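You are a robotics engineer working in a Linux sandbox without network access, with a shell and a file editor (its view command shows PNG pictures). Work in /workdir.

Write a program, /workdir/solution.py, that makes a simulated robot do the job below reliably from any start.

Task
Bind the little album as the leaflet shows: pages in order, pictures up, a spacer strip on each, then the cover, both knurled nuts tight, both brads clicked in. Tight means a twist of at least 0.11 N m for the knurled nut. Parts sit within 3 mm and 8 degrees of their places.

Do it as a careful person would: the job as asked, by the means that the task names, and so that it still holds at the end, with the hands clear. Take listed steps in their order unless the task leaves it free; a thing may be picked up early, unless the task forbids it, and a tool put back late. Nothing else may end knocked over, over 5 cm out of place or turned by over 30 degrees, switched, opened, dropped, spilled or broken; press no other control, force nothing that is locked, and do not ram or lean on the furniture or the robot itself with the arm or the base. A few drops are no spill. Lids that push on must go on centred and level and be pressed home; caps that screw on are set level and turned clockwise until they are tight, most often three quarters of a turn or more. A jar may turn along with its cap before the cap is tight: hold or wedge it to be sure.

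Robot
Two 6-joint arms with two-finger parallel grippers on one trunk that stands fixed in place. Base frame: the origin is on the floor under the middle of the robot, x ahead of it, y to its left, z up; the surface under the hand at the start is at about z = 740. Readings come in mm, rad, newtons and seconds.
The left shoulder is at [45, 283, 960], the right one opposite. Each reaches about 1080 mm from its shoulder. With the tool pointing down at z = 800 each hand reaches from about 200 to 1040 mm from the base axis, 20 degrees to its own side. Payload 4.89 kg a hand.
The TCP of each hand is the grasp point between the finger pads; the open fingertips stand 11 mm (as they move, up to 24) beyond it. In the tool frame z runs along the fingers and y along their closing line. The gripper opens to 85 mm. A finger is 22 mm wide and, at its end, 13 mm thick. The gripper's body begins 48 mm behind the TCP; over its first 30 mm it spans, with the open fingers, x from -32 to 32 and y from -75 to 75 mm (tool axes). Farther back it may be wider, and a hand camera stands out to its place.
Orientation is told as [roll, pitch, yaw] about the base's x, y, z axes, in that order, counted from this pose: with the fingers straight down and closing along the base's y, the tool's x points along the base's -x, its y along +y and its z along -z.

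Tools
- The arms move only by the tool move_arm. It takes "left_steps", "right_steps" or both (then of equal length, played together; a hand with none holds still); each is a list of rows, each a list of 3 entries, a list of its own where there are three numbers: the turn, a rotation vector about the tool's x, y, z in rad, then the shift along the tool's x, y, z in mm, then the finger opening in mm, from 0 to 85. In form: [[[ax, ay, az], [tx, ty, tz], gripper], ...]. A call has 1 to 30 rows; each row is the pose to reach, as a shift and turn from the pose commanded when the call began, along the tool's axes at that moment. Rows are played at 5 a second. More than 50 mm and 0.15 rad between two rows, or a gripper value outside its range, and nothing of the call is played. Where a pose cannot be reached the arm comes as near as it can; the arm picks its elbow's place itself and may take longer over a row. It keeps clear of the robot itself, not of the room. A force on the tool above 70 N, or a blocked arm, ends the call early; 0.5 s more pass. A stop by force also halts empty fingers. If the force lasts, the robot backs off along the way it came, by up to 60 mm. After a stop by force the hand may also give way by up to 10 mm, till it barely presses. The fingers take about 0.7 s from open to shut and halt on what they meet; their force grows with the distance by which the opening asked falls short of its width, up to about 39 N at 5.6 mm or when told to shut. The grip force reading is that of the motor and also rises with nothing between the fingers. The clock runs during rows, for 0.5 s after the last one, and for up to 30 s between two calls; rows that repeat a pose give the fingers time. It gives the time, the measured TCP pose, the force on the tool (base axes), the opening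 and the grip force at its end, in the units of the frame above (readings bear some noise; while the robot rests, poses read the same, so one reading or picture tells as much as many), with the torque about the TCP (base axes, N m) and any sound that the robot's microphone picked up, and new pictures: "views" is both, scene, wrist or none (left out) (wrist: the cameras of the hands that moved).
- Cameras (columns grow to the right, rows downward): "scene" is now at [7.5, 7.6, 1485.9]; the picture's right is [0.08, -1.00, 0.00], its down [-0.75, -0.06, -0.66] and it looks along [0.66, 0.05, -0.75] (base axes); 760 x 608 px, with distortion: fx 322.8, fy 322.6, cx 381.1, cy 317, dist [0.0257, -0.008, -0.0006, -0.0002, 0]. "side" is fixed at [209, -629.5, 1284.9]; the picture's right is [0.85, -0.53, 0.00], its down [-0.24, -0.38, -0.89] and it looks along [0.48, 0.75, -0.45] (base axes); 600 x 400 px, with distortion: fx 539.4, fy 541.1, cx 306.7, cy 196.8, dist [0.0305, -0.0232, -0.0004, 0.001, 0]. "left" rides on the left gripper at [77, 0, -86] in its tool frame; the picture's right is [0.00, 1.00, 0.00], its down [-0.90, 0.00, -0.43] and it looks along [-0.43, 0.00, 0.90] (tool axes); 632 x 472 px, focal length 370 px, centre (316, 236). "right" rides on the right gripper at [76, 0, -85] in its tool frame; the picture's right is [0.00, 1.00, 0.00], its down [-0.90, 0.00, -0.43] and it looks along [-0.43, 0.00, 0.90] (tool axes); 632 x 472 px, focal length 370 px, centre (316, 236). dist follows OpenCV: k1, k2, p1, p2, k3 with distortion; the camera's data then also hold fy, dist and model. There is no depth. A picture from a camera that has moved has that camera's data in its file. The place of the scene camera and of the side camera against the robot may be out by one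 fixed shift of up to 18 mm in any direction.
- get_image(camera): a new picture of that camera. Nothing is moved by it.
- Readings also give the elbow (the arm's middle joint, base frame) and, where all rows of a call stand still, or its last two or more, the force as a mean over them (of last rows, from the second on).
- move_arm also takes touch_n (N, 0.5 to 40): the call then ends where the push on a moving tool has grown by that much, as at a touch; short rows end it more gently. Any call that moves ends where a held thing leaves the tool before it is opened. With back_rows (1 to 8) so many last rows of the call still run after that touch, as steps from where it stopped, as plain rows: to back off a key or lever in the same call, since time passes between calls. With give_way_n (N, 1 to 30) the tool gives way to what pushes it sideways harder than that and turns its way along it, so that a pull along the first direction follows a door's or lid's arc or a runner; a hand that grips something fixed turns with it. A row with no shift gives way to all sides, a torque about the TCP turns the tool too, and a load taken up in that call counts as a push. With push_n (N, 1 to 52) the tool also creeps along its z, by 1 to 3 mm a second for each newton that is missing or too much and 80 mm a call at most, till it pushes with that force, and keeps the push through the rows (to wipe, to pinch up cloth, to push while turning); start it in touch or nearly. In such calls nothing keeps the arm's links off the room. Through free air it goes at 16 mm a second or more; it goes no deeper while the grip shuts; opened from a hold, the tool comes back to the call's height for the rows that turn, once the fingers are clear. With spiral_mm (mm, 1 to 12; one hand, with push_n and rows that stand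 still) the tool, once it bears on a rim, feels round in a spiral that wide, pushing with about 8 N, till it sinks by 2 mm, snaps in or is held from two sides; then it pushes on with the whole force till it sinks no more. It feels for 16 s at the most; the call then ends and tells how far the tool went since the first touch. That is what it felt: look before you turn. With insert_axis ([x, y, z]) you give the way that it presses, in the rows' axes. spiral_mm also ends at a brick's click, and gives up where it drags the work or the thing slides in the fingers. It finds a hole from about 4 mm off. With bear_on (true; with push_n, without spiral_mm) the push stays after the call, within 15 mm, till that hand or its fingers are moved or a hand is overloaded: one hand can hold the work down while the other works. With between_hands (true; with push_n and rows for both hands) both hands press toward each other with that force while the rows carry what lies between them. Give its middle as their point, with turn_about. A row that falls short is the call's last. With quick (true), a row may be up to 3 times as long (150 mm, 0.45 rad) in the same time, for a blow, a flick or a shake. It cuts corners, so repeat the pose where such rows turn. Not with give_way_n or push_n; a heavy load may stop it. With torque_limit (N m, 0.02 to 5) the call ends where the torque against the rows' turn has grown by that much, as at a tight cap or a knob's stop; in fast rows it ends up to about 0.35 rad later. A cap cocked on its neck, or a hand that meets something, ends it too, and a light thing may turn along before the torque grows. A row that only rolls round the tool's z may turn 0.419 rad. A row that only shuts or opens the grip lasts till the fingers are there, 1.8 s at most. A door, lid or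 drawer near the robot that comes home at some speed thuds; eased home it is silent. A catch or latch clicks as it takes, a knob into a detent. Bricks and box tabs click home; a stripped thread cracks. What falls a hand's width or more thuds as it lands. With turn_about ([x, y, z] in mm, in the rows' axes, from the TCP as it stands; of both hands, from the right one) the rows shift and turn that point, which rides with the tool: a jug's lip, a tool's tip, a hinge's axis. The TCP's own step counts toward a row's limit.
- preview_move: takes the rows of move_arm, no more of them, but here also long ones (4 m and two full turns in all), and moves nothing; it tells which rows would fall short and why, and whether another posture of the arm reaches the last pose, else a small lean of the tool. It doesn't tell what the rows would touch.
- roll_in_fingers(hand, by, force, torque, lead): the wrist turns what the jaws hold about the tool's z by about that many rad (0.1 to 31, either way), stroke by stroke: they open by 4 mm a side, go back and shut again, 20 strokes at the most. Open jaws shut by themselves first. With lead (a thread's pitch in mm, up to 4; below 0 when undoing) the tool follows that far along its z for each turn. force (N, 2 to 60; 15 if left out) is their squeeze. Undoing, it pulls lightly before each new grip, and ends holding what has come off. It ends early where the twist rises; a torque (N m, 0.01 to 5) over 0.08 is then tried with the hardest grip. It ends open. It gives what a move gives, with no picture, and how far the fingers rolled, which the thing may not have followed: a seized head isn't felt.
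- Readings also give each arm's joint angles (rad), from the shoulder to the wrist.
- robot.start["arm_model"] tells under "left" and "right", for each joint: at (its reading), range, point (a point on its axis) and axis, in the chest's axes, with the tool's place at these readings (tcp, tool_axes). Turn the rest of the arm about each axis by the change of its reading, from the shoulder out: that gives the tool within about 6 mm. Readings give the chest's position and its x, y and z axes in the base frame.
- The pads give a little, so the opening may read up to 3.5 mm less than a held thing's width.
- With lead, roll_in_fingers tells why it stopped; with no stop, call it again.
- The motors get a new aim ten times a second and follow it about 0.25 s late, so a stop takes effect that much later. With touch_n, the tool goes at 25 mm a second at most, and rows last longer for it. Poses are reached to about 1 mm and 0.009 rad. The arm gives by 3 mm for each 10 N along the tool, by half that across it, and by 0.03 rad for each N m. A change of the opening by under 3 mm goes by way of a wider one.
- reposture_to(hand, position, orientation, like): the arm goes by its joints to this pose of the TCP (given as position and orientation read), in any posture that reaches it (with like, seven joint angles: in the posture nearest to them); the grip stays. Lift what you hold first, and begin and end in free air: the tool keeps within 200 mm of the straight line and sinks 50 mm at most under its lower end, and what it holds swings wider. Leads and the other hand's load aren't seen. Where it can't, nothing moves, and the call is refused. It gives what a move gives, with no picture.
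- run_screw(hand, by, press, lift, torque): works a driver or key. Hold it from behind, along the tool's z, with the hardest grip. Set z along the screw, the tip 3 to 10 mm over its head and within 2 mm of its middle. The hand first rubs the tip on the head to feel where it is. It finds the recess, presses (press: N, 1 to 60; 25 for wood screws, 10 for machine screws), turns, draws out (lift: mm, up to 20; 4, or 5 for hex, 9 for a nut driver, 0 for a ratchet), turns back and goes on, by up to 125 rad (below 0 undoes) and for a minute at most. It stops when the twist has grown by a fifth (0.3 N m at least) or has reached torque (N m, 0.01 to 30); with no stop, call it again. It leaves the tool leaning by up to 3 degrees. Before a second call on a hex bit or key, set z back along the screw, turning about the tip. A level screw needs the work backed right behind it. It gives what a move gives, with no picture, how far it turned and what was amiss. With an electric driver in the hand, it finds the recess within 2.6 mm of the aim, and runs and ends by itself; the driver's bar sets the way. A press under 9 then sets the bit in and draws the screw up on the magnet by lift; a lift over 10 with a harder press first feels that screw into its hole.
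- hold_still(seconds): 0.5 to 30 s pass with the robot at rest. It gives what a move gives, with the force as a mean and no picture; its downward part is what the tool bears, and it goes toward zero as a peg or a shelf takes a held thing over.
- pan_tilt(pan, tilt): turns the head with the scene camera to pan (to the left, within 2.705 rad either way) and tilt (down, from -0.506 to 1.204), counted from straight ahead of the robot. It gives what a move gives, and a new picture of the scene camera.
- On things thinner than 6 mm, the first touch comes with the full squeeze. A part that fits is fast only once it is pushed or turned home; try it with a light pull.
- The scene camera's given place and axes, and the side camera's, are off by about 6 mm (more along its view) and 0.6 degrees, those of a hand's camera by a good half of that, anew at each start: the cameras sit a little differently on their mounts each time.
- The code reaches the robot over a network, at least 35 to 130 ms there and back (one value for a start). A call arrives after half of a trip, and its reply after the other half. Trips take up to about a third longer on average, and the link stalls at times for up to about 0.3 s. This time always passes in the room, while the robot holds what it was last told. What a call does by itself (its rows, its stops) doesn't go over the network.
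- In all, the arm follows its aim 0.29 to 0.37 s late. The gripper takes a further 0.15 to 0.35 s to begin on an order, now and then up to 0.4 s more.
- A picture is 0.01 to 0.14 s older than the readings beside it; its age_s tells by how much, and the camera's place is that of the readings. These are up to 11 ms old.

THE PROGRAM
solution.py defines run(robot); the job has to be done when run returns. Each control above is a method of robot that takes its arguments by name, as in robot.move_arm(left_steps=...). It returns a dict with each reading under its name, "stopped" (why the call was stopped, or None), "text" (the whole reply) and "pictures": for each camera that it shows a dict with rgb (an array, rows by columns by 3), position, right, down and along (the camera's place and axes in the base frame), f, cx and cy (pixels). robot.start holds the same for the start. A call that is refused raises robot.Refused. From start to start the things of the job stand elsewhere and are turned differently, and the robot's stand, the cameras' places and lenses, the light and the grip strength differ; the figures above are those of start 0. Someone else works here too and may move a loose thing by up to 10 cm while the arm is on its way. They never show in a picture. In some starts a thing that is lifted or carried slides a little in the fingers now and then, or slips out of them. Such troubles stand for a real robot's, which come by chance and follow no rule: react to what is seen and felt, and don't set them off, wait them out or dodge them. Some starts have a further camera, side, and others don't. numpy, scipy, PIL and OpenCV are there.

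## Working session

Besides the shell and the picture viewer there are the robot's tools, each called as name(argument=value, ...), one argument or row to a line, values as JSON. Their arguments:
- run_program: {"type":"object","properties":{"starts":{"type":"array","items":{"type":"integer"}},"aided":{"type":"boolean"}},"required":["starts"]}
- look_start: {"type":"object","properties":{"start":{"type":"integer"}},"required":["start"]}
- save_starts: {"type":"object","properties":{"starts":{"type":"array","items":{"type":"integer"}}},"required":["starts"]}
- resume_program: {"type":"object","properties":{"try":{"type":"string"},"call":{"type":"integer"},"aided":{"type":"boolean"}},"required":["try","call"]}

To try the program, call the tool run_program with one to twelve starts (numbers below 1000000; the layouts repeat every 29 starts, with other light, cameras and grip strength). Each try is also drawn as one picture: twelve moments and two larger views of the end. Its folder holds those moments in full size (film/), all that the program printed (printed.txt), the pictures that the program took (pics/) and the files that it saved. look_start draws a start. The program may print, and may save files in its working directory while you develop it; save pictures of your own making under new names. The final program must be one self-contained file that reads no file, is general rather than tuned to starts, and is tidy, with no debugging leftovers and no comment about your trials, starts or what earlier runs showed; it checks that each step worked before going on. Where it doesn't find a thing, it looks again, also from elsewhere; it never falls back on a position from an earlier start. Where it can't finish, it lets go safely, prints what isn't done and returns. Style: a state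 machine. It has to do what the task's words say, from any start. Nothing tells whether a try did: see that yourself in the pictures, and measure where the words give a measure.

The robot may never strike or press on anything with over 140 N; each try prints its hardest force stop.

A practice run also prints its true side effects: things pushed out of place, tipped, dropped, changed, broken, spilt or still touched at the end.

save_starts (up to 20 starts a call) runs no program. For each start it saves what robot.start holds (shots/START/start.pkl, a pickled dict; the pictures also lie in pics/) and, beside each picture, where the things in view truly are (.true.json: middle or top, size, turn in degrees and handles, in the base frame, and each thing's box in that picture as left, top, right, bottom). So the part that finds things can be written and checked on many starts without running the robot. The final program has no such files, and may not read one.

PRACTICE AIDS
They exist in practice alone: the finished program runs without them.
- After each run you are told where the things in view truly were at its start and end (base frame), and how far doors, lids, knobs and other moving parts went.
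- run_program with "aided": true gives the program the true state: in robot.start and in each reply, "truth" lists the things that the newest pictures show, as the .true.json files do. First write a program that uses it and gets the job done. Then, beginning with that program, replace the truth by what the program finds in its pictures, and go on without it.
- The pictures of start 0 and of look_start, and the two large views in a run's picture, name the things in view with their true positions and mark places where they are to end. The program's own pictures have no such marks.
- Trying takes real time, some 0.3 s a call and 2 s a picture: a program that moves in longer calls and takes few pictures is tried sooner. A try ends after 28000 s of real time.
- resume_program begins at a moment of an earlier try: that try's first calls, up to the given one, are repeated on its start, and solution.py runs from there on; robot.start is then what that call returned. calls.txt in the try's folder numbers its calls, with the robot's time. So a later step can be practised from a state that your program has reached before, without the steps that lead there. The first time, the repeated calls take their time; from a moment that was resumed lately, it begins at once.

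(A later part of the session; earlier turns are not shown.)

run_program(
  starts=[65,81,58,66,79,74],
  aided=true,
)

```text
start 65: the program ran to its end; ended at 1261 s after 522 calls; force stops 0; side effects: none; picture: runs/017_start65/film.png
truly, at the start (base frame, mm): red page middle [601.0, 300.0, 761.0], turned -90.0 degrees; spacer strip middle [624.0, -265.0, 751.0], turned -166.0 degrees; yellow page middle [498.0, 157.0, 761.0], turned -90.0 degrees; spacer strip middle [485.0, 5.0, 751.0], turned 6.0 degrees; blue page middle [704.0, 157.0, 761.0], turned -90.0 degrees; spacer strip middle [736.0, 2.0, 751.0], turned 94.0 degrees; green page middle [498.0, 300.0, 761.0], turned -90.0 degrees; spacer strip middle [440.0, -179.0, 751.0], turned 130.0 degrees; purple page middle [601.0, 157.0, 761.0], turned -90.0 degrees; spacer strip middle [695.0, -129.0, 751.0], turned -79.0 degrees; front cover middle [704.0, 300.0, 761.0], turned -90.0 degrees; knurled nut middle [689.0, 24.0, 755.0], turned -60.0 degrees; knurled nut middle [437.0, -119.0, 755.0], turned 19.0 degrees; daisy brad middle [490.0, 69.0, 757.0], turned -22.0 degrees; daisy brad middle [532.0, -391.0, 748.0], turned -140.0 degrees; back cover middle [633.0, 5.0, 778.0], turned -90.0 degrees
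truly, at the end (base frame, mm): red page middle [601.0, -2.0, 763.0], turned -47.0 degrees; spacer strip middle [616.0, 12.0, 792.0], turned -47.0 degrees; yellow page middle [601.0, -2.0, 770.0], turned -46.0 degrees; spacer strip middle [616.0, 12.0, 771.0], turned -46.0 degrees; blue page middle [602.0, -1.0, 777.0], turned -46.0 degrees; spacer strip middle [616.0, 11.0, 764.0], turned 135.0 degrees; green page middle [601.0, -2.0, 784.0], turned -46.0 degrees; spacer strip middle [616.0, 13.0, 785.0], turned 134.0 degrees; purple page middle [602.0, -2.0, 791.0], turned -46.0 degrees; spacer strip middle [616.0, 11.0, 778.0], turned -46.0 degrees; front cover middle [601.0, -2.0, 797.0], turned -46.0 degrees; knurled nut middle [591.0, 38.0, 806.0], turned -70.0 degrees; knurled nut middle [641.0, -14.0, 806.0], turned -25.0 degrees; daisy brad middle [616.0, -36.0, 807.0], turned -32.0 degrees; daisy brad middle [532.0, -391.0, 748.0], turned -140.0 degrees; folded teal baby t-shirt middle [607.0, -656.0, 770.0], turned -89.0 degrees
Stopped in PLAN: the daisy brad could not be put in its place
Not done: daisy brad, daisy brad

start 81: the program ran to its end; ended at 861 s after 358 calls; force stops 0; side effects: none; picture: runs/017_start81/film.png
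truly, at the start (base frame, mm): red page middle [651.0, 300.0, 761.0], turned -90.0 degrees; spacer strip middle [507.0, 43.0, 751.0], turned -9.0 degrees; yellow page middle [548.0, 157.0, 761.0], turned -90.0 degrees; spacer strip middle [567.0, -382.0, 742.0], turned -19.0 degrees; blue page middle [754.0, 157.0, 761.0], turned -90.0 degrees; spacer strip middle [543.0, -70.0, 751.0], turned 1.0 degrees; green page middle [548.0, 300.0, 761.0], turned -90.0 degrees; spacer strip middle [507.0, -237.0, 751.0], turned -67.0 degrees; purple page middle [651.0, 157.0, 761.0], turned -90.0 degrees; spacer strip middle [747.0, -281.0, 751.0], turned 72.0 degrees; front cover middle [754.0, 300.0, 761.0], turned -90.0 degrees; knurled nut middle [792.0, -125.0, 755.0], turned 156.0 degrees; knurled nut middle [652.0, -261.0, 755.0], turned -24.0 degrees; daisy brad middle [664.0, -405.0, 748.0], turned 0.0 degrees; daisy brad middle [799.0, -320.0, 757.0], turned -85.0 degrees; album project board middle [643.0, 5.0, 750.0], turned -90.0 degrees
truly, at the end (base frame, mm): red page middle [779.0, 43.0, 758.0], turned -120.0 degrees; spacer strip middle [795.0, 33.0, 767.0], turned -120.0 degrees; yellow page middle [777.0, 43.0, 765.0], turned -120.0 degrees; spacer strip middle [795.0, 33.0, 788.0], turned 60.0 degrees; blue page middle [776.0, 42.0, 772.0], turned -120.0 degrees; spacer strip middle [794.0, 33.0, 760.0], turned -120.0 degrees; green page middle [777.0, 42.0, 779.0], turned -120.0 degrees; spacer strip middle [796.0, 33.0, 781.0], turned -120.0 degrees; purple page middle [778.0, 43.0, 786.0], turned -120.0 degrees; spacer strip middle [795.0, 33.0, 774.0], turned 60.0 degrees; front cover middle [778.0, 42.0, 793.0], turned -120.0 degrees; knurled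 nut middle [777.0, 1.0, 801.0], turned 72.0 degrees; knurled nut middle [703.0, -31.0, 756.0], turned -156.0 degrees; daisy brad middle [664.0, -405.0, 748.0], turned 0.0 degrees; daisy brad middle [799.0, -320.0, 757.0], turned -85.0 degrees; folded teal baby t-shirt middle [658.0, -656.0, 770.0], turned -89.0 degrees
Stopped in SURVEY: no knurled nut was found
Not done: knurled nut, knurled nut, daisy brad, daisy brad

start 58: the program ran to its end; ended at 1033 s after 429 calls; force stops 0; side effects: none; picture: runs/017_start58/film.png
truly, at the start (base frame, mm): red page middle [701.0, 400.0, 761.0], turned -90.0 degrees; spacer strip middle [790.0, 71.0, 751.0], turned -87.0 degrees; yellow page middle [598.0, 257.0, 761.0], turned -90.0 degrees; spacer strip middle [710.0, -102.0, 756.0], turned 180.0 degrees; blue page middle [804.0, 257.0, 761.0], turned -90.0 degrees; spacer strip middle [567.0, 53.0, 751.0], turned 1.0 degrees; green page middle [598.0, 400.0, 761.0], turned -90.0 degrees; spacer strip middle [625.0, 117.0, 751.0], turned 147.0 degrees; purple page middle [701.0, 257.0, 761.0], turned -90.0 degrees; spacer strip middle [794.0, -265.0, 748.0], turned 169.0 degrees; front cover middle [804.0, 400.0, 761.0], turned -90.0 degrees; knurled nut middle [782.0, -47.0, 755.0], turned -82.0 degrees; knurled nut middle [774.0, -143.0, 755.0], turned -40.0 degrees; daisy brad middle [826.0, -218.0, 757.0], turned -175.0 degrees; daisy brad middle [823.0, -144.0, 757.0], turned 31.0 degrees; album project board middle [693.0, 105.0, 750.0], turned -90.0 degrees
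truly, at the end (base frame, mm): red page middle [716.0, 89.0, 763.0], turned -58.0 degrees; spacer strip middle [734.0, 98.0, 764.0], turned -58.0 degrees; yellow page middle [717.0, 89.0, 770.0], turned -58.0 degrees; spacer strip middle [734.0, 99.0, 785.0], turned -58.0 degrees; blue page middle [717.0, 89.0, 777.0], turned -57.0 degrees; spacer strip middle [735.0, 99.0, 778.0], turned -58.0 degrees; green page middle [718.0, 89.0, 784.0], turned -58.0 degrees; spacer strip middle [734.0, 99.0, 771.0], turned 122.0 degrees; purple page middle [717.0, 88.0, 791.0], turned -58.0 degrees; spacer strip middle [734.0, 100.0, 792.0], turned -58.0 degrees; front cover middle [717.0, 89.0, 797.0], turned -58.0 degrees; knurled nut middle [753.0, 69.0, 806.0], turned -99.0 degrees; knurled nut middle [752.0, 139.0, 756.0], turned -164.0 degrees; daisy brad middle [825.0, -217.0, 757.0], turned -175.0 degrees; daisy brad middle [822.0, -143.0, 757.0], turned 31.0 degrees; folded teal baby t-shirt middle [707.0, -556.0, 770.0], turned -89.0 degrees
Stopped in SURVEY: no knurled nut was found
Not done: knurled nut, daisy brad, daisy brad

start 66: the program ran to its end; ended at 736 s after 278 calls; force stops 0; side effects: none; picture: runs/017_start66/film.png
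truly, at the start (base frame, mm): red page middle [801.0, 400.0, 761.0], turned -90.0 degrees; spacer strip middle [725.0, -283.0, 748.0], turned -94.0 degrees; yellow page middle [698.0, 257.0, 761.0], turned -90.0 degrees; spacer strip middle [928.0, -20.0, 756.0], turned -94.0 degrees; blue page middle [904.0, 257.0, 761.0], turned -90.0 degrees; spacer strip middle [851.0, -285.0, 747.0], turned -138.0 degrees; green page middle [698.0, 400.0, 761.0], turned -90.0 degrees; spacer strip middle [952.0, -209.0, 751.0], turned -56.0 degrees; purple page middle [801.0, 257.0, 761.0], turned -90.0 degrees; spacer strip middle [899.0, -155.0, 751.0], turned 75.0 degrees; front cover middle [904.0, 400.0, 761.0], turned -90.0 degrees; knurled nut middle [894.0, -3.0, 755.0], turned -34.0 degrees; knurled nut middle [705.0, -250.0, 755.0], turned 78.0 degrees; daisy brad middle [722.0, 140.0, 757.0], turned 28.0 degrees; daisy brad middle [842.0, -50.0, 757.0], turned -77.0 degrees; album project board middle [793.0, 105.0, 750.0], turned -90.0 degrees
truly, at the end (base frame, mm): red page middle [828.0, 108.0, 758.0], turned -91.0 degrees; spacer strip middle [722.0, -283.0, 748.0], turned -91.0 degrees; yellow page middle [828.0, 108.0, 765.0], turned -90.0 degrees; spacer strip middle [848.0, 107.0, 760.0], turned -90.0 degrees; blue page middle [829.0, 107.0, 772.0], turned -90.0 degrees; spacer strip middle [847.0, -288.0, 747.0], turned -137.0 degrees; green page middle [766.0, 240.0, 765.0], turned -90.0 degrees; spacer strip middle [849.0, 108.0, 774.0], turned 90.0 degrees; purple page middle [797.0, 258.0, 761.0], turned -90.0 degrees; spacer strip middle [848.0, 108.0, 767.0], turned 90.0 degrees; front cover middle [900.0, 401.0, 761.0], turned -90.0 degrees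; knurled nut middle [889.0, -2.0, 755.0], turned -34.0 degrees; knurled nut middle [700.0, -249.0, 755.0], turned 78.0 degrees; daisy brad middle [722.0, 141.0, 756.0], turned 30.0 degrees; daisy brad middle [841.0, -52.0, 756.0], turned -78.0 degrees; folded teal baby t-shirt middle [807.0, -556.0, 770.0], turned -89.0 degrees
Stopped in SURVEY: no green page was found
Not done: green page, spacer strip, purple page, spacer strip, front cover, knurled nut, knurled nut, daisy brad, daisy brad

start 79: the program ran to its end; ended at 2124 s after 726 calls; force stops 0; side effects: none; picture: runs/017_start79/film.png
truly, at the start (base frame, mm): red page middle [601.0, 250.0, 761.0], turned -90.0 degrees; spacer strip middle [630.0, -458.0, 742.0], turned 54.0 degrees; yellow page middle [498.0, 107.0, 761.0], turned -90.0 degrees; spacer strip middle [489.0, -32.0, 751.0], turned -122.0 degrees; blue page middle [704.0, 107.0, 761.0], turned -90.0 degrees; spacer strip middle [448.0, -321.0, 751.0], turned 53.0 degrees; green page middle [498.0, 250.0, 761.0], turned -90.0 degrees; spacer strip middle [536.0, -86.0, 751.0], turned 146.0 degrees; purple page middle [601.0, 107.0, 761.0], turned -90.0 degrees; spacer strip middle [722.0, -362.0, 751.0], turned -119.0 degrees; front cover middle [704.0, 250.0, 761.0], turned -90.0 degrees; knurled nut middle [693.0, -249.0, 755.0], turned -16.0 degrees; knurled nut middle [626.0, -265.0, 755.0], turned 75.0 degrees; daisy brad middle [612.0, -143.0, 757.0], turned 3.0 degrees; daisy brad middle [589.0, -227.0, 757.0], turned 11.0 degrees; back cover middle [633.0, -45.0, 778.0], turned -90.0 degrees
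truly, at the end (base frame, mm): red page middle [686.0, -51.0, 762.0], turned -34.0 degrees; spacer strip middle [699.0, -35.0, 790.0], turned 146.0 degrees; yellow page middle [688.0, -51.0, 769.0], turned -34.0 degrees; spacer strip middle [698.0, -33.0, 770.0], turned -34.0 degrees; blue page middle [687.0, -50.0, 776.0], turned -34.0 degrees; spacer strip middle [699.0, -35.0, 784.0], turned 146.0 degrees; green page middle [687.0, -51.0, 783.0], turned -34.0 degrees; spacer strip middle [697.0, -34.0, 763.0], turned 147.0 degrees; purple page middle [688.0, -51.0, 790.0], turned -34.0 degrees; spacer strip middle [698.0, -35.0, 777.0], turned -33.0 degrees; front cover middle [688.0, -50.0, 796.0], turned -33.0 degrees; knurled nut middle [730.0, -54.0, 803.0], turned -29.0 degrees; knurled nut middle [670.0, -14.0, 806.0], turned 62.0 degrees; daisy brad middle [614.0, -144.0, 756.0], turned 5.0 degrees; daisy brad middle [541.0, -18.0, 757.0], turned 31.0 degrees; folded teal baby t-shirt middle [608.0, -706.0, 770.0], turned -89.0 degrees
Stopped in PLAN: the daisy brad could not be put in its place
Not done: daisy brad, daisy brad

start 74: the program ran to its end; ended at 1035 s after 427 calls; force stops 0; side effects: none; picture: runs/017_start74/film.png
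truly, at the start (base frame, mm): red page middle [651.0, 350.0, 761.0], turned -90.0 degrees; spacer strip middle [551.0, 69.0, 751.0], turned 25.0 degrees; yellow page middle [548.0, 207.0, 761.0], turned -90.0 degrees; spacer strip middle [591.0, -323.0, 747.0], turned -20.0 degrees; blue page middle [754.0, 207.0, 761.0], turned -90.0 degrees; spacer strip middle [758.0, -283.0, 751.0], turned 49.0 degrees; green page middle [548.0, 350.0, 761.0], turned -90.0 degrees; spacer strip middle [482.0, -165.0, 751.0], turned 103.0 degrees; purple page middle [651.0, 207.0, 761.0], turned -90.0 degrees; spacer strip middle [676.0, -205.0, 751.0], turned 53.0 degrees; front cover middle [754.0, 350.0, 761.0], turned -90.0 degrees; knurled nut middle [615.0, -2.0, 755.0], turned -26.0 degrees; knurled nut middle [818.0, -184.0, 748.0], turned -5.0 degrees; daisy brad middle [549.0, -179.0, 757.0], turned -89.0 degrees; daisy brad middle [507.0, -290.0, 757.0], turned -73.0 degrees; folded teal baby t-shirt middle [657.0, -606.0, 770.0], turned -89.0 degrees
truly, at the end (base frame, mm): red page middle [678.0, 49.0, 758.0], turned -90.0 degrees; spacer strip middle [697.0, 49.0, 760.0], turned 90.0 degrees; yellow page middle [677.0, 50.0, 765.0], turned -91.0 degrees; spacer strip middle [697.0, 49.0, 788.0], turned 89.0 degrees; blue page middle [677.0, 50.0, 772.0], turned -90.0 degrees; spacer strip middle [697.0, 50.0, 781.0], turned 90.0 degrees; green page middle [677.0, 50.0, 779.0], turned -91.0 degrees; spacer strip middle [697.0, 49.0, 774.0], turned 89.0 degrees; purple page middle [677.0, 50.0, 786.0], turned -90.0 degrees; spacer strip middle [697.0, 50.0, 767.0], turned 89.0 degrees; front cover middle [678.0, 50.0, 792.0], turned -90.0 degrees; knurled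 nut middle [697.0, 14.0, 801.0], turned -86.0 degrees; knurled nut middle [697.0, 86.0, 801.0], turned -77.0 degrees; daisy brad middle [664.0, 91.0, 798.0], turned -90.0 degrees; daisy brad middle [664.0, 9.0, 798.0], turned -90.0 degrees; folded teal baby t-shirt middle [657.0, -606.0, 770.0], turned -89.0 degrees
The album is bound.
```

```bash
cd /workdir && sed -n '/^CARRY knurled/,$p' runs/017_start58/log.txt | cut -c1-250 | head -90
```

```text
CARRY knurled nut #315
   #315 t756 r n2 g14  [780.5, -47.1, 798.2] [-0.004, -0.002, 0.005] w 22.8 28.0 F [-0.7, 1.3, -0.6] Tz -0.01 
   #316 t758 r n5 g14 {'views': 'wrist'} [751.0, 70.1, 841.0] [0.003, -0.002, 0.014] w 22.8 27.4 F [-0.1, 0.4, -0.5] Tz -0.02 
 * in hand [-0.53 -0.21  0.  ] 0.000 0.976 69.295 16.367
   #317 t759 r n2 g14  [752.3, 68.9, 842.0] [0.003, -0.002, 0.014] w 22.8 27.8 F [-0.4, 0.5, -1.2] Tz -0.03 
   #318 t760 r n2 g14  [752.3, 69.0, 841.9] [-0.005, -0.004, 0.005] w 22.8 27.4 F [-0.6, -0.1, -0.3] Tz -0.01 
THREAD knurled nut #319
   #319 t762 r n6 g14 {'touch_n': 4} [752.5, 68.9, 834.5] [-0.005, -0.004, 0.005] w 22.8 27.4 F [0.4, -0.1, 1.1] Tz 0.02 ['stopped in row 5 (right hand): the force on the tool changed by as much as was asked; the commanded pose now l']
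   #320 t767 r n5 g14 {'push_n': 5, 'spiral_mm': 3} [750.6, 70.2, 827.2] [0.0, 0.002, 0.004] w 22.8 27.6 F [-0.4, 0.2, 0.3] Tz 0.0 ['the right tool went since the first touch: [-2.3, 1.2, -7.0]', 'stopped in row 5 (right hand): it sank and bears agai
   #321 t769 r n6 g14 {'torque_limit': 0.07} [750.3, 69.8, 826.9] [0.0, 0.002, -2.389] w 22.8 27.1 F [-0.7, 0.0, 0.1] Tz 0.02 
   #322 t770 r n1 g30  [750.4, 69.8, 826.9] [0.0, 0.002, -2.389] w 30.6 0.2 F [-0.7, -0.3, 0.0] Tz -0.01 
TIGHTEN knurled nut #323
   #323 t774 r n15 g30  [750.6, 71.1, 826.8] [0.002, 0.0, -2.974] w 30.6 0.1 F [-1.0, 0.1, 0.6] Tz 0.01 
   #324 t775 r n2 g30  [750.7, 69.8, 824.3] [0.002, 0.0, -2.976] w 30.6 0.0 F [-0.3, -0.3, 0.9] Tz 0.0 
   #325 t776 r n2 g30  [750.5, 68.9, 823.0] [-0.007, -0.001, -2.976] w 30.6 0.0 F [-0.2, -0.3, -0.7] Tz 0.0 
   #326 t777 r n1 g14  [750.5, 69.0, 823.2] [-0.007, 0.0, -2.976] w 22.8 22.4 F [0.0, 0.7, 0.8] Tz -0.01 
   #327 t781 r n15 g14 {'torque_limit': 0.07} [751.7, 68.4, 823.0] [-0.005, 0.002, -2.395] w 22.8 22.2 F [-2.4, -0.6, 0.4] Tz 0.04 
 * stroke -0.010 0.040 -2.850
   #328 t782 r n1 g31  [752.0, 68.5, 823.1] [-0.007, 0.0, -2.394] w 30.7 0.1 F [0.3, 0.2, -0.1] Tz 0.02 
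   #329 t786 r n15 g31  [751.7, 68.9, 824.0] [-0.002, -0.002, -2.976] w 30.7 0.0 F [-0.3, 0.1, 0.2] Tz -0.01 
   #330 t788 r n1 g14  [751.8, 69.0, 824.1] [-0.002, -0.002, -2.976] w 22.5 27.4 F [0.1, -0.5, 0.3] Tz -0.01 
   #331 t792 r n15 g14 {'torque_limit': 0.07} [751.7, 68.9, 823.1] [0.0, 0.0, -2.398] w 22.5 27.1 F [0.4, 0.2, 3.0] Tz 0.02 
 * stroke -0.010 0.020 -2.855
   #332 t793 r n1 g31  [751.7, 68.8, 822.2] [0.0, 0.0, -2.398] w 31.1 0.1 F [-0.1, -0.4, 0.1] Tz -0.02 
   #333 t797 r n15 g31  [751.8, 68.6, 822.3] [0.0, -0.002, -2.977] w 31.1 0.0 F [0.1, -0.5, 0.4] Tz -0.01 
   #334 t798 r n2 g31  [751.8, 69.8, 823.1] [0.0, -0.002, -2.981] w 31.1 0.1 F [1.1, -1.2, 0.6] Tz 0.0 
   #335 t800 r n1 g14  [751.8, 69.8, 823.1] [0.0, -0.002, -2.972] w 21.1 26.9 F [-0.1, 0.7, 0.3] Tz -0.03 
   #336 t803 r n15 g14 {'torque_limit': 0.07} [751.5, 69.0, 822.5] [0.0, 0.0, -2.391] w 21.1 27.4 F [0.1, 1.3, -0.6] Tz -0.06 
 * stroke -0.030 -0.060 -2.848
   #337 t805 r n1 g31  [751.5, 69.0, 822.5] [0.0, 0.0, -2.39] w 31.7 0.0 F [0.7, 0.5, -0.3] Tz 0.0 
   #338 t808 r n15 g31  [751.6, 69.5, 822.5] [0.0, -0.002, -2.976] w 31.7 0.0 F [0.2, 0.0, 0.2] Tz 0.0 
   #339 t810 r n2 g31  [751.5, 69.5, 823.8] [0.0, -0.002, -2.979] w 31.7 0.0 F [-0.3, -0.5, -0.2] Tz -0.01 
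   #340 t811 r n1 g14  [750.8, 69.3, 823.8] [0.0, -0.002, -2.979] w 22.7 23.0 F [-0.3, 0.0, 0.6] Tz 0.0 
   #341 t814 r n15 g14 {'torque_limit': 0.07} [750.6, 69.2, 823.0] [0.0, 0.002, -2.394] w 22.2 22.1 F [-0.6, 1.0, -0.4] Tz -0.01 
 * stroke 0.000 -0.010 -2.852
   #342 t816 r n1 g31  [750.6, 69.2, 823.0] [0.0, 0.002, -2.394] w 30.9 0.0 F [0.0, -0.7, 0.8] Tz -0.03 
   #343 t820 r n15 g31  [750.5, 68.8, 822.8] [0.0, -0.004, -2.972] w 30.9 0.0 F [-0.3, 0.2, 0.3] Tz -0.02 
   #344 t821 r n2 g31  [751.7, 69.0, 823.9] [0.0, -0.002, -2.976] w 30.9 0.1 F [-0.6, -0.6, 1.3] Tz 0.0 
   #345 t822 r n1 g14  [751.5, 69.5, 824.0] [0.002, 0.007, -2.976] w 23.1 23.4 F [0.1, -1.2, 0.7] Tz 0.02 
   #346 t826 r n15 g14 {'torque_limit': 0.07} [751.6, 69.2, 822.9] [0.0, 0.005, -2.391] w 23.1 23.8 F [-0.3, 0.2, 0.4] Tz 0.01 
 * stroke 0.020 0.010 -2.848
   #347 t827 r n1 g31  [751.6, 69.2, 822.9] [0.0, 0.005, -2.391] w 31.2 0.0 F [0.0, 0.0, 0.3] Tz 0.03 
   #348 t831 r n15 g31  [752.1, 68.8, 823.1] [0.0, 0.0, -2.974] w 31.2 0.1 F [-0.1, -0.4, 0.2] Tz -0.01 
   #349 t832 r n2 g31  [750.8, 69.2, 823.6] [0.0, 0.0, -2.977] w 31.2 0.0 F [-0.7, -0.9, -0.3] Tz 0.01 
   #350 t834 r n1 g14  [750.8, 69.2, 823.7] [0.0, 0.0, -2.977] w 22.7 26.8 F [-0.8, 0.4, -0.9] Tz -0.01 
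   #351 t838 r n15 g14 {'torque_limit': 0.07} [751.1, 69.6, 822.9] [0.0, 0.005, -2.389] w 22.7 27.2 F [0.5, 0.0, 0.0] Tz 0.02 
 * stroke -0.010 0.020 -2.847
   #352 t839 r n1 g31  [751.1, 69.6, 822.8] [0.002, 0.005, -2.389] w 30.8 0.2 F [0.3, -0.9, -0.2] Tz -0.01 
   #353 t842 r n15 g31  [751.2, 69.5, 822.9] [-0.002, 0.0, -2.976] w 30.8 0.1 F [-0.4, 0.1, -0.1] Tz -0.01 
   #354 t844 r n1 g14  [751.2, 69.5, 823.0] [-0.002, 0.002, -2.976] w 21.3 27.9 F [-0.2, 0.7, 0.0] Tz 0.0 
   #355 t846 r n15 g14 {'torque_limit': 0.07} [751.0, 69.6, 822.8] [-0.004, -0.003, 1.686] w 21.3 27.4 F [-0.1, 0.4, -1.0] Tz -0.09 ['stopped in row 6 (right hand): the torque grew by the amount asked; the commanded pose is now the measured one']
 * stroke 0.000 -0.090 1.228
   #356 t848 r n1 g31  [751.0, 69.6, 822.8] [-0.003, -0.004, 1.689] w 30.9 0.0 F [-0.1, -0.1, -0.3] Tz 0.0 
   #357 t849 r n1 g31  [750.9, 69.6, 822.9] [-0.003, -0.004, 1.466] w 30.9 0.1 F [0.5, 0.6, 0.1] Tz -0.03 
   #358 t850 r n1 g14  [751.0, 69.6, 823.0] [-0.003, -0.004, 1.466] w 22.9 22.5 F [-0.3, -0.4, -0.7] Tz -0.01 
   #359 t854 r n25 g14 {'torque_limit': 0.17} [751.2, 69.6, 822.9] [0.0, -0.004, 1.028] w 22.9 23.0 F [-0.3, -0.2, 0.2] Tz -0.03 ['stopped in row 8 (right hand): the torque grew by the amount asked; the commanded pose is now the measured one']
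 * stroke -0.010 -0.030 0.570
   #360 t856 r n1 g31  [751.2, 69.6, 822.9] [-0.002, -0.004, 1.028] w 30.6 0.0 F [0.1, 0.3, -0.3] Tz 0.03 
CHECK knurled nut #361
   #361 t857 r n2 g0  [750.6, 69.7, 839.8] [-0.003, -0.002, 1.028] w 22.8 27.8 F [0.0, 0.3, -2.9] Tz -0.03 
   #362 t859 r n6 g0  [751.2, 69.7, 845.1] [0.005, 0.001, 1.579] w 22.8 28.0 F [-0.8, 0.1, -2.4] Tz 0.02 
   #363 t861 r n6 g0 {'touch_n': 3} [751.7, 69.6, 832.3] [0.005, 0.0, 1.579] w 22.8 27.6 F [-0.2, -0.4, -2.7] Tz -0.02 ['stopped in row 6 (right hand): the force on the tool changed by as much as was asked; the commanded pose now l']
   #364 t862 r n1 g28  [751.5, 69.6, 838.6] [0.005, 0.001, 1.579] w 27.7 0.0 F [-0.4, 0.2, -0.7] Tz -0.01 
   #365 t864 r n4 g28 {'views': 'wrist'} [753.9, 99.8, 911.6] [0.001, 0.0, 1.579] w 27.7 0.1 F [0.2, 0.6, -0.2] Tz 0.0 
 * board [-0.54 -0.07  0.   -0.02] 83 0.943
 * check knurled nut 1.000 [2.35 0.88] 0.000 0.997
NEXT_STEP knurled nut #366
FIND knurled nut #366
   #366 t867 r n13 g28 {'views': 'wrist'} [807.6, -90.6, 849.1] [0.004, 0.002, 0.011] w 27.7 0.1 F [-0.4, -0.3, -0.3] Tz 0.02 
   #367 t869 r n4 g28 {'views': 'wrist'} [807.1, -199.7, 849.6] [0.0, 0.0, 0.01] w 27.7 0.0 F [0.3, 0.4, 0.3] Tz -0.03 
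 * seen knurled nut at [  38.89 -248.43    6.  ] yaw 0.81 tilt 0.00 level True agr 0.97
PLAN knurled nut #368
 * plan right at [  38.89 -248.43   27.12] ang [0.02 0.   0.  ] w 22.3 open 34.3 cost 0.3 -> seat [20. 36. 52.] yaw 1.05 tilt 0.00
PICK knurled nut #368
   #368 t872 r n4 g34 {'views': 'wrist'} [771.4, -142.2, 804.5] [0.0, 0.0, 0.033] w 34.3 0.1 F [0.6, -0.1, -0.7] Tz 0.01 
 * before [0.5  0.23 0.  ] 0.000 0.988
   #369 t873 r n2 g34  [772.5, -143.2, 804.8] [0.0, 0.0, 0.033] w 34.3 0.0 F [-0.9, -0.5, -0.5] Tz -0.02 
   #370 t876 r n10 g34 {'touch_n': 3} [774.7, -142.5, 776.1] [0.0, 0.0, 0.033] w 34.3 0.1 F [0.8, -0.2, -0.9] Tz -0.03 
   #371 t877 r n2 g34  [772.1, -142.8, 775.5] [0.0, 0.0, 0.033] w 34.3 0.2 F [0.9, -0.3, -0.2] Tz 0.0 
   #372 t878 r n2 g34  [772.4, -143.2, 776.5] [0.0, 0.0, 0.033] w 34.3 0.0 F [-0.3, 0.2, 0.5] Tz 0.01 
   #373 t880 r n1 g14  [772.4, -143.1, 776.4] [0.0, 0.0, 0.033] w 23.0 27.8 F [-0.4, 0.2, 0.3] Tz -0.02 
CARRY knurled nut #374
   #374 t881 r n2 g14  [772.0, -143.0, 799.4] [0.0, 0.0, 0.033] w 23.0 27.5 F [-0.2, -0.5, 1.0] Tz 0.01 
   #375 t883 r n9 g14 {'views': 'wrist'} [748.8, 139.5, 843.0] [-0.002, 0.004, 0.271] w 23.0 27.7 F [0.0, -0.3, -1.2] Tz -0.01 
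 * in hand [-0.58 -0.18 -0.  ] 0.000 0.963 91.086 40.832
   #376 t885 r n2 g14  [750.8, 141.6, 842.1] [-0.002, 0.004, 0.271] w 23.0 27.4 F [-0.2, 0.3, -0.3] Tz 0.01 
THREAD knurled nut #377
   #377 t887 r n6 g14 {'touch_n': 4} [751.7, 142.8, 824.8] [-0.002, 0.004, 0.271] w 23.0 26.7 F [-0.4, -0.4, -0.6] Tz -0.02 
   #378 t889 r n7 g14 {'torque_limit': 0.07} [751.6, 143.4, 825.4] [-0.002, 0.002, -2.316] w 23.0 27.3 F [-0.2, 0.6, -0.5] Tz 0.03 
   #379 t890 r n1 g30  [751.5, 143.4, 825.3] [-0.002, 0.002, -2.316] w 29.8 0.1 F [1.4, -0.3, -0.2] Tz -0.02 
```

```bash
cd /workdir && sed -n '/^CARRY knurled/,$p' runs/017_start74/log.txt | cut -c1-220 | head -130
```

```text
CARRY knurled nut #263
   #263 t677 r n3 g14  [610.0, -6.4, 817.7] [-0.005, -0.002, -0.014] w 21.6 32.2 F [-0.2, 0.2, -0.2] Tz 0.0 
   #264 t678 r n4 g14 {'views': 'wrist'} [698.5, 13.4, 843.2] [0.002, 0.002, 0.249] w 21.6 31.7 F [0.0, -0.2, 0.0] Tz 0.02 
 * in hand [-0.14 -0.15  0.  ] 0.000 0.974 28.644 23.032
THREAD knurled nut #265
   #265 t680 r n6 g14 {'touch_n': 4} [698.9, 13.4, 827.9] [0.004, 0.002, 0.249] w 21.6 32.1 F [-0.6, -0.4, -0.1] Tz -0.01 ['stopped in row 6 (right hand): the force on the tool changed by as much as was asked; the comman
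   #266 t683 r n7 g14 {'torque_limit': 0.07} [698.4, 13.2, 827.7] [-0.002, 0.0, -2.426] w 21.0 32.2 F [-1.3, 1.0, 0.0] Tz 0.0 
   #267 t684 r n1 g30  [698.4, 13.2, 827.8] [-0.002, 0.0, -2.426] w 30.4 0.0 F [-0.6, -0.4, -0.4] Tz 0.0 
TIGHTEN knurled nut #268
   #268 t688 r n15 g30  [698.4, 13.2, 827.2] [0.002, 0.002, -3.013] w 30.4 0.0 F [0.6, -0.4, 0.5] Tz 0.03 
   #269 t689 r n2 g30  [698.2, 13.0, 824.5] [0.002, 0.002, -3.014] w 30.4 0.0 F [-0.6, -0.9, 0.4] Tz 0.01 
   #270 t690 r n1 g14  [698.2, 13.0, 824.6] [0.002, 0.002, -3.014] w 23.2 26.2 F [-1.0, 0.6, 0.1] Tz -0.01 
   #271 t694 r n15 g14 {'torque_limit': 0.07} [697.9, 13.0, 823.8] [0.0, 0.002, -2.431] w 23.2 26.1 F [-1.1, 0.3, 0.5] Tz 0.05 
 * stroke -0.010 0.050 -2.853
   #272 t695 r n1 g31  [697.9, 13.0, 823.9] [0.0, 0.002, -2.433] w 31.2 0.2 F [-0.6, 0.0, 0.2] Tz 0.01 
   #273 t699 r n15 g31  [696.9, 13.2, 824.1] [0.0, 0.0, -3.009] w 31.2 0.0 F [-0.3, -0.2, -0.7] Tz 0.01 
   #274 t700 r n2 g31  [698.0, 13.0, 824.1] [0.0, 0.0, -3.011] w 31.2 0.1 F [-0.7, 0.4, 0.2] Tz -0.01 
   #275 t701 r n1 g14  [698.0, 13.1, 823.3] [0.0, 0.0, -3.011] w 23.4 27.3 F [-0.4, 0.1, -0.3] Tz 0.07 
   #276 t705 r n15 g14 {'torque_limit': 0.07} [697.7, 13.3, 822.4] [0.0, 0.0, -2.427] w 23.4 27.2 F [-0.1, 0.2, -0.1] Tz -0.01 
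 * stroke 0.070 -0.010 -2.850
   #277 t706 r n1 g31  [697.7, 13.3, 822.5] [0.0, 0.0, -2.427] w 31.1 0.0 F [-0.2, 0.8, 0.6] Tz -0.01 
   #278 t710 r n15 g31  [698.1, 12.9, 822.7] [0.002, -0.002, -3.009] w 31.1 0.1 F [0.1, 0.0, -0.1] Tz 0.03 
   #279 t711 r n2 g31  [698.4, 12.5, 822.7] [0.0, -0.002, -3.011] w 31.1 0.1 F [0.0, -0.1, -0.3] Tz 0.0 
   #280 t712 r n2 g31  [697.3, 12.6, 823.8] [0.0, -0.002, -3.011] w 31.1 0.1 F [0.5, 0.5, -0.9] Tz -0.02 
   #281 t714 r n1 g14  [697.3, 12.6, 823.9] [0.0, -0.002, -3.011] w 22.3 31.9 F [0.8, -0.4, 0.3] Tz 0.02 
   #282 t718 r n15 g14 {'torque_limit': 0.07} [698.1, 13.1, 823.4] [0.002, 0.004, -2.426] w 22.3 32.3 F [0.6, -0.1, 0.2] Tz 0.04 
 * stroke 0.020 0.040 -2.849
   #283 t719 r n1 g31  [698.1, 13.1, 823.5] [0.002, 0.004, -2.426] w 31.0 0.0 F [-0.1, -0.1, 0.4] Tz 0.0 
   #284 t723 r n15 g31  [696.9, 12.5, 823.6] [0.0, -0.002, -3.013] w 31.0 0.0 F [-0.3, 0.3, 0.9] Tz 0.0 
   #285 t724 r n2 g31  [698.1, 13.3, 824.0] [0.0, -0.002, -3.006] w 31.0 0.0 F [0.0, 1.0, 0.8] Tz 0.0 
   #286 t726 r n1 g14  [698.2, 13.2, 824.1] [0.0, -0.002, -3.006] w 21.0 31.5 F [-0.5, -0.1, 0.9] Tz 0.02 
   #287 t730 r n15 g14 {'torque_limit': 0.07} [698.0, 13.4, 823.3] [0.0, 0.0, -2.422] w 21.0 31.9 F [-0.9, 0.9, 0.3] Tz 0.0 
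 * stroke 0.020 0.000 -2.845
   #288 t731 r n1 g31  [698.1, 13.4, 823.3] [0.0, 0.0, -2.422] w 31.8 0.0 F [-0.1, 0.0, 0.2] Tz -0.03 
   #289 t735 r n15 g31  [697.7, 13.6, 823.0] [-0.002, 0.004, -3.009] w 31.8 0.1 F [-1.1, -0.2, 0.7] Tz 0.0 
   #290 t736 r n1 g14  [697.9, 13.5, 823.1] [-0.002, 0.005, -3.009] w 22.2 26.2 F [0.0, -0.6, 0.2] Tz 0.0 
   #291 t740 r n15 g14 {'torque_limit': 0.07} [698.2, 13.3, 822.3] [0.0, 0.002, -2.428] w 21.5 29.5 F [-0.3, 0.0, 0.8] Tz 0.01 
 * stroke 0.000 0.010 -2.851
   #292 t741 r n1 g31  [698.2, 13.3, 822.3] [0.0, 0.002, -2.428] w 30.5 0.2 F [0.7, 0.3, 0.3] Tz 0.0 
   #293 t745 r n15 g31  [698.0, 13.3, 822.3] [-0.002, 0.004, -3.011] w 30.8 0.1 F [0.3, -0.7, 0.2] Tz 0.03 
   #294 t746 r n2 g31  [698.0, 13.2, 823.5] [-0.002, 0.004, -3.014] w 30.8 0.0 F [-0.3, 0.4, 0.1] Tz -0.02 
   #295 t748 r n1 g14  [698.0, 13.3, 823.5] [-0.004, 0.004, -3.014] w 22.4 33.1 F [-0.2, -0.2, 0.4] Tz -0.02 
   #296 t752 r n15 g14 {'torque_limit': 0.07} [697.6, 12.8, 822.9] [0.0, -0.002, -2.43] w 21.6 29.3 F [-0.9, -2.6, 2.0] Tz 0.03 
 * stroke -0.020 0.030 -2.853
   #297 t754 r n1 g31  [697.6, 12.8, 822.9] [0.0, -0.002, -2.431] w 30.7 0.1 F [-0.3, -0.3, -0.3] Tz 0.0 
   #298 t757 r n15 g31  [697.9, 13.4, 822.9] [-0.004, -0.002, -3.012] w 30.7 0.0 F [0.7, 0.1, -0.5] Tz 0.0 
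   #299 t759 r n1 g14  [698.0, 13.5, 823.0] [-0.004, -0.002, -3.014] w 22.9 27.0 F [0.8, 0.7, -0.1] Tz 0.0 
   #300 t761 r n15 g14 {'torque_limit': 0.07} [698.0, 13.5, 822.7] [-0.005, -0.002, 0.971] w 21.1 32.0 F [-0.7, -1.3, -0.2] Tz -0.05 ['stopped in row 7 (right hand): the torque grew by the amount asked; the commanded pos
 * stroke 0.000 -0.050 0.547
   #301 t762 r n1 g31  [698.0, 13.5, 822.7] [-0.005, -0.002, 0.972] w 31.6 0.0 F [0.1, -0.2, 0.3] Tz -0.01 
   #302 t763 r n2 g31  [697.9, 13.5, 822.7] [-0.005, -0.002, 1.429] w 31.6 0.0 F [0.5, -0.6, 0.3] Tz -0.04 
   #303 t764 r n2 g31  [697.9, 13.6, 823.7] [-0.005, -0.002, 1.426] w 31.6 0.1 F [-0.2, -1.0, 0.0] Tz 0.0 
   #304 t766 r n1 g14  [697.9, 13.6, 823.7] [-0.007, -0.002, 1.426] w 23.2 27.7 F [-0.3, 0.4, -0.1] Tz -0.02 
   #305 t771 r n25 g14 {'torque_limit': 0.17} [697.7, 13.2, 823.7] [-0.005, 0.0, 0.881] w 23.2 27.2 F [1.0, -0.4, -0.1] Tz -0.05 ['stopped in row 10 (right hand): the torque grew by the amount asked; the commanded pose i
 * stroke -0.020 -0.050 0.457
   #306 t772 r n1 g31  [697.7, 13.2, 823.7] [-0.005, 0.0, 0.881] w 31.2 0.1 F [0.6, -0.1, 0.2] Tz -0.01 
CHECK knurled nut #307
   #307 t774 r n2 g0  [698.4, 13.2, 839.0] [-0.005, 0.0, 0.881] w 0.1 26.1 F [0.0, 0.3, -0.7] Tz 0.03 
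   #308 t776 r n7 g0  [697.6, 12.7, 845.4] [0.003, 0.0, 1.565] w 0.1 26.4 F [-0.9, 1.0, -1.2] Tz 0.0 
   #309 t778 r n6 g0 {'touch_n': 3} [698.0, 13.0, 831.4] [0.004, 0.0, 1.564] w 0.1 25.6 F [-0.7, 0.1, 0.4] Tz -0.03 ['stopped in row 6 (right hand): the force on the tool changed by as much as was asked; the commanded po
   #310 t779 r n1 g28  [697.7, 12.9, 838.4] [0.004, 0.0, 1.564] w 27.9 0.1 F [0.3, -0.4, 0.1] Tz 0.01 
   #311 t781 r n4 g28 {'views': 'wrist'} [697.0, 42.8, 908.2] [0.004, 0.002, 1.564] w 27.9 0.0 F [-1.1, 0.6, -0.5] Tz -0.02 
 * board [0.07 0.01 0.   0.06] 103 0.954
 * check knurled nut 0.100 [ 0.28 -0.28] 0.000 0.980
NEXT_STEP knurled nut #312
FIND knurled nut #312
   #312 t784 r n13 g28 {'views': 'wrist'} [855.8, -129.4, 918.1] [0.003, 0.0, -0.003] w 27.9 0.0 F [-0.8, -0.3, -0.6] Tz -0.02 
   #313 t786 r n6 g28 {'views': 'wrist'} [855.7, -237.8, 888.7] [0.003, 0.0, -0.001] w 27.9 0.0 F [0.3, 0.2, -0.4] Tz 0.01 
 * seen knurled nut at [ 141.26 -231.35   -3.  ] yaw -0.00 tilt 0.00 level True agr 0.94
PLAN knurled nut #314
 * plan right at [ 141.26 -231.35   18.11] ang [-0.  0.  0.] w 22.4 open 34.4 cost 0.5 -> seat [20. 36. 52.] yaw 0.00 tilt 0.00
PICK knurled nut #314
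   #314 t789 r n6 g34 {'views': 'wrist'} [818.2, -183.3, 840.4] [0.004, 0.0, -0.011] w 34.7 0.0 F [-0.4, -0.3, 0.2] Tz 0.0 
 * before [ 0.05 -0.31  0.  ] 0.000 0.953
   #315 t791 r n2 g34  [817.2, -183.2, 840.5] [0.004, 0.0, -0.011] w 34.7 0.1 F [-0.8, -0.4, -0.4] Tz -0.03 
   #316 t796 r n25 g34 {'touch_n': 3} [816.8, -182.5, 767.2] [0.004, 0.0, -0.011] w 34.7 0.1 F [0.3, -1.3, -0.4] Tz 0.02 
   #317 t797 r n2 g34  [816.7, -182.7, 767.2] [-0.005, -0.002, -0.011] w 34.7 0.0 F [-0.5, 0.6, 0.4] Tz 0.0 
   #318 t798 r n2 g34  [817.6, -183.8, 767.3] [-0.005, -0.002, -0.011] w 34.7 0.0 F [-0.7, 0.0, 0.1] Tz -0.04 
   #319 t800 r n1 g14  [817.6, -183.8, 767.3] [-0.005, 0.0, -0.011] w 14.1 0.2 F [0.0, -0.4, 0.6] Tz -0.01 
   #320 t801 r n1 g30  [817.6, -183.8, 767.3] [-0.005, 0.0, -0.011] w 30.7 0.0 F [0.0, 1.0, 0.4] Tz -0.01 
FIND knurled nut #321
   #321 t803 r n6 g28  [818.0, -184.5, 846.0] [-0.005, -0.002, -0.011] w 27.9 0.0 F [-1.4, 0.5, 0.0] Tz 0.02 
   #322 t805 r n6 g28 {'views': 'wrist'} [853.8, -129.1, 914.4] [0.002, 0.002, -0.011] w 27.9 0.0 F [-0.6, 0.0, 0.1] Tz 0.0 
   #323 t807 r n6 g28 {'views': 'wrist'} [851.5, -239.0, 885.1] [0.002, 0.0, -0.011] w 27.9 0.1 F [-0.6, 0.0, 0.5] Tz 0.0 
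   #324 t808 r n4 g28  [853.3, -238.5, 935.6] [0.002, 0.0, -0.011] w 27.9 0.0 F [-0.1, 0.3, 0.8] Tz 0.02 
   #325 t810 r n5 g28 {'views': 'wrist'} [895.2, -160.5, 1009.1] [0.001, -0.004, -0.01] w 27.9 0.0 F [-0.5, 0.7, -0.5] Tz 0.01 
   #326 t814 r n15 g28 {'views': 'wrist'} [899.2, -265.2, 842.9] [0.002, 0.002, -0.01] w 27.9 0.1 F [-0.1, -1.3, 0.4] Tz -0.02 
 * seen knurled nut at [ 190.7  -256.31   -3.  ] yaw 0.00 tilt 0.00 level True agr 0.90
PLAN knurled nut #327
 * plan right at [ 190.7  -256.31   18.12] ang [1.31 0.   0.  ] w 22.3 open 34.3 cost 0.7 -> seat [20. 36. 52.] yaw 0.00 tilt 0.00
PICK knurled nut #327
   #327 t816 r n6 g34  [897.0, -265.3, 930.4] [0.002, 0.0, -0.01] w 35.0 0.1 F [-0.1, -0.1, 0.5] Tz -0.03 
   #328 t819 r n11 g34 {'views': 'wrist'} [867.7, -209.8, 934.7] [-0.004, -0.005, 1.304] w 35.0 0.0 F [-0.5, -0.2, -0.2] Tz -0.03 
 * before [ 0.07 -0.43  0.  ] 0.000 0.929
   #329 t820 r n2 g34  [866.6, -209.0, 934.4] [-0.004, -0.005, 1.304] w 35.0 0.1 F [0.6, 1.0, -0.2] Tz 0.0 
   #330 t826 r n25 g34 {'touch_n': 3} [865.5, -209.1, 859.7] [-0.002, -0.005, 1.304] w 35.0 0.1 F [0.3, 0.0, 0.2] Tz 0.0 
   #331 t832 r n25 g34 {'touch_n': 3} [866.0, -208.5, 783.7] [0.003, 0.005, 1.304] w 35.0 0.2 F [0.1, 0.8, 0.6] Tz 0.01 
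   #332 t834 r n6 g34 {'touch_n': 3} [865.7, -209.6, 766.7] [0.003, 0.005, 1.304] w 35.0 0.1 F [0.2, -0.2, -0.4] Tz 0.01 
   #333 t835 r n2 g34  [866.5, -208.3, 767.8] [-0.005, 0.002, 1.295] w 35.0 0.0 F [-0.3, -0.3, 0.2] Tz 0.06 
   #334 t836 r n2 g34  [866.6, -208.3, 766.8] [-0.004, -0.007, 1.304] w 35.0 0.0 F [0.1, 0.1, 0.7] Tz 0.06 
   #335 t837 r n2 g34  [865.8, -207.9, 767.2] [0.002, 0.002, 1.297] w 35.0 0.0 F [-0.4, -0.2, 0.2] Tz -0.01 
   #336 t839 r n1 g14  [866.1, -208.0, 767.4] [0.0, 0.002, 1.297] w 21.8 32.6 F [-0.8, -0.3, 0.0] Tz -0.02 
CARRY knurled nut #337
   #337 t842 r n12 g14  [866.7, -209.3, 940.2] [0.002, 0.002, 1.297] w 21.8 31.9 F [0.0, 0.1, 0.4] Tz 0.04 
   #338 t845 r n10 g14 {'views': 'wrist'} [699.1, 84.0, 843.7] [0.002, 0.002, 1.297] w 21.8 31.5 F [0.2, 0.1, -0.8] Tz -0.03 
 * in hand [-0.53 -0.21  0.  ] 0.000 0.981 57.410 21.446
   #339 t846 r n2 g14  [699.0, 86.3, 842.3] [0.002, 0.002, 1.297] w 21.8 32.2 F [1.0, 0.6, -0.6] Tz 0.0 
   #340 t847 r n2 g14  [698.0, 86.0, 841.1] [0.002, 0.002, 1.305] w 21.8 32.2 F [0.0, -0.2, -0.9] Tz 0.01 
THREAD knurled nut #341
   #341 t848 r n6 g14 {'touch_n': 4} [696.9, 86.2, 834.7] [0.002, 0.002, 1.305] w 21.8 32.4 F [-0.1, 0.0, 0.9] Tz -0.02 ['stopped in row 5 (right hand): the force on the tool changed by as much as was asked; the commande
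   #342 t852 r n5 g14 {'push_n': 5, 'spiral_mm': 3} [697.3, 85.4, 827.5] [-0.004, -0.001, 1.307] w 21.8 32.9 F [0.3, 0.3, -0.1] Tz 0.04 ['the right tool went since the first touch: [0.3, -0.7, -7.0]', 'stopped in row 5 (
   #343 t855 r n10 g14 {'torque_limit': 0.07} [697.1, 85.3, 827.1] [0.002, 0.004, -2.342] w 21.8 32.1 F [-0.1, -0.6, -0.3] Tz 0.01 
   #344 t857 r n1 g30  [697.1, 85.3, 827.1] [0.002, 0.004, -2.342] w 30.3 0.0 F [-0.1, 0.3, 0.2] Tz 0.01 
TIGHTEN knurled nut #345
   #345 t860 r n15 g30  [697.3, 85.9, 826.4] [-0.004, 0.003, -2.927] w 30.3 0.1 F [0.2, 0.2, 0.1] Tz 0.0 
   #346 t861 r n2 g30  [698.0, 84.8, 824.3] [0.005, 0.002, -2.928] w 30.3 0.1 F [0.0, -0.4, 0.0] Tz 0.01 
   #347 t863 r n1 g14  [698.1, 85.0, 824.4] [0.005, 0.002, -2.928] w 22.5 32.9 F [0.3, 0.1, -0.7] Tz -0.02 
   #348 t868 r n15 g14 {'torque_limit': 0.07} [698.8, 84.3, 823.5] [-0.004, 0.002, -2.342] w 21.5 29.7 F [-0.7, 0.0, -0.7] Tz -0.01 
 * stroke -0.020 -0.010 -2.844
   #349 t870 r n1 g31  [698.5, 84.3, 824.7] [0.003, -0.003, -2.342] w 31.3 0.0 F [-0.9, 0.7, 0.5] Tz -0.04 
   #350 t874 r n15 g31  [698.9, 84.8, 823.9] [0.004, 0.005, -2.929] w 31.3 0.0 F [-0.2, 0.7, -1.7] Tz 0.0 
   #351 t876 r n1 g14  [698.2, 84.8, 823.8] [0.002, 0.0, -2.929] w 22.7 32.8 F [-0.9, 1.0, 0.5] Tz -0.02 
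   #352 t880 r n15 g14 {'torque_limit': 0.07} [698.9, 84.5, 823.3] [0.002, 0.0, -2.344] w 22.7 32.4 F [-0.5, 0.3, -0.2] Tz 0.02 
 * stroke -0.020 0.020 -2.848
   #353 t881 r n1 g31  [698.9, 84.5, 823.4] [0.002, 0.0, -2.346] w 31.5 0.0 F [-0.1, 0.2, -1.0] Tz 0.02 
   #354 t884 r n15 g31  [698.5, 84.8, 823.4] [-0.002, 0.0, -2.927] w 31.5 0.1 F [-0.4, 0.0, 0.4] Tz -0.03 
   #355 t886 r n1 g14  [698.5, 84.8, 823.5] [0.0, 0.0, -2.925] w 23.5 27.5 F [-0.1, 0.7, 1.1] Tz -0.03 
   #356 t890 r n15 g14 {'torque_limit': 0.07} [698.5, 84.9, 823.0] [0.0, 0.0, -2.345] w 23.5 27.8 F [0.3, -0.1, -0.9] Tz 0.02 
 * stroke -0.030 0.020 -2.850
   #357 t891 r n1 g31  [697.5, 85.0, 822.8] [0.0, 0.0, -2.345] w 31.3 0.0 F [0.7, 1.7, 0.2] Tz -0.02 
```

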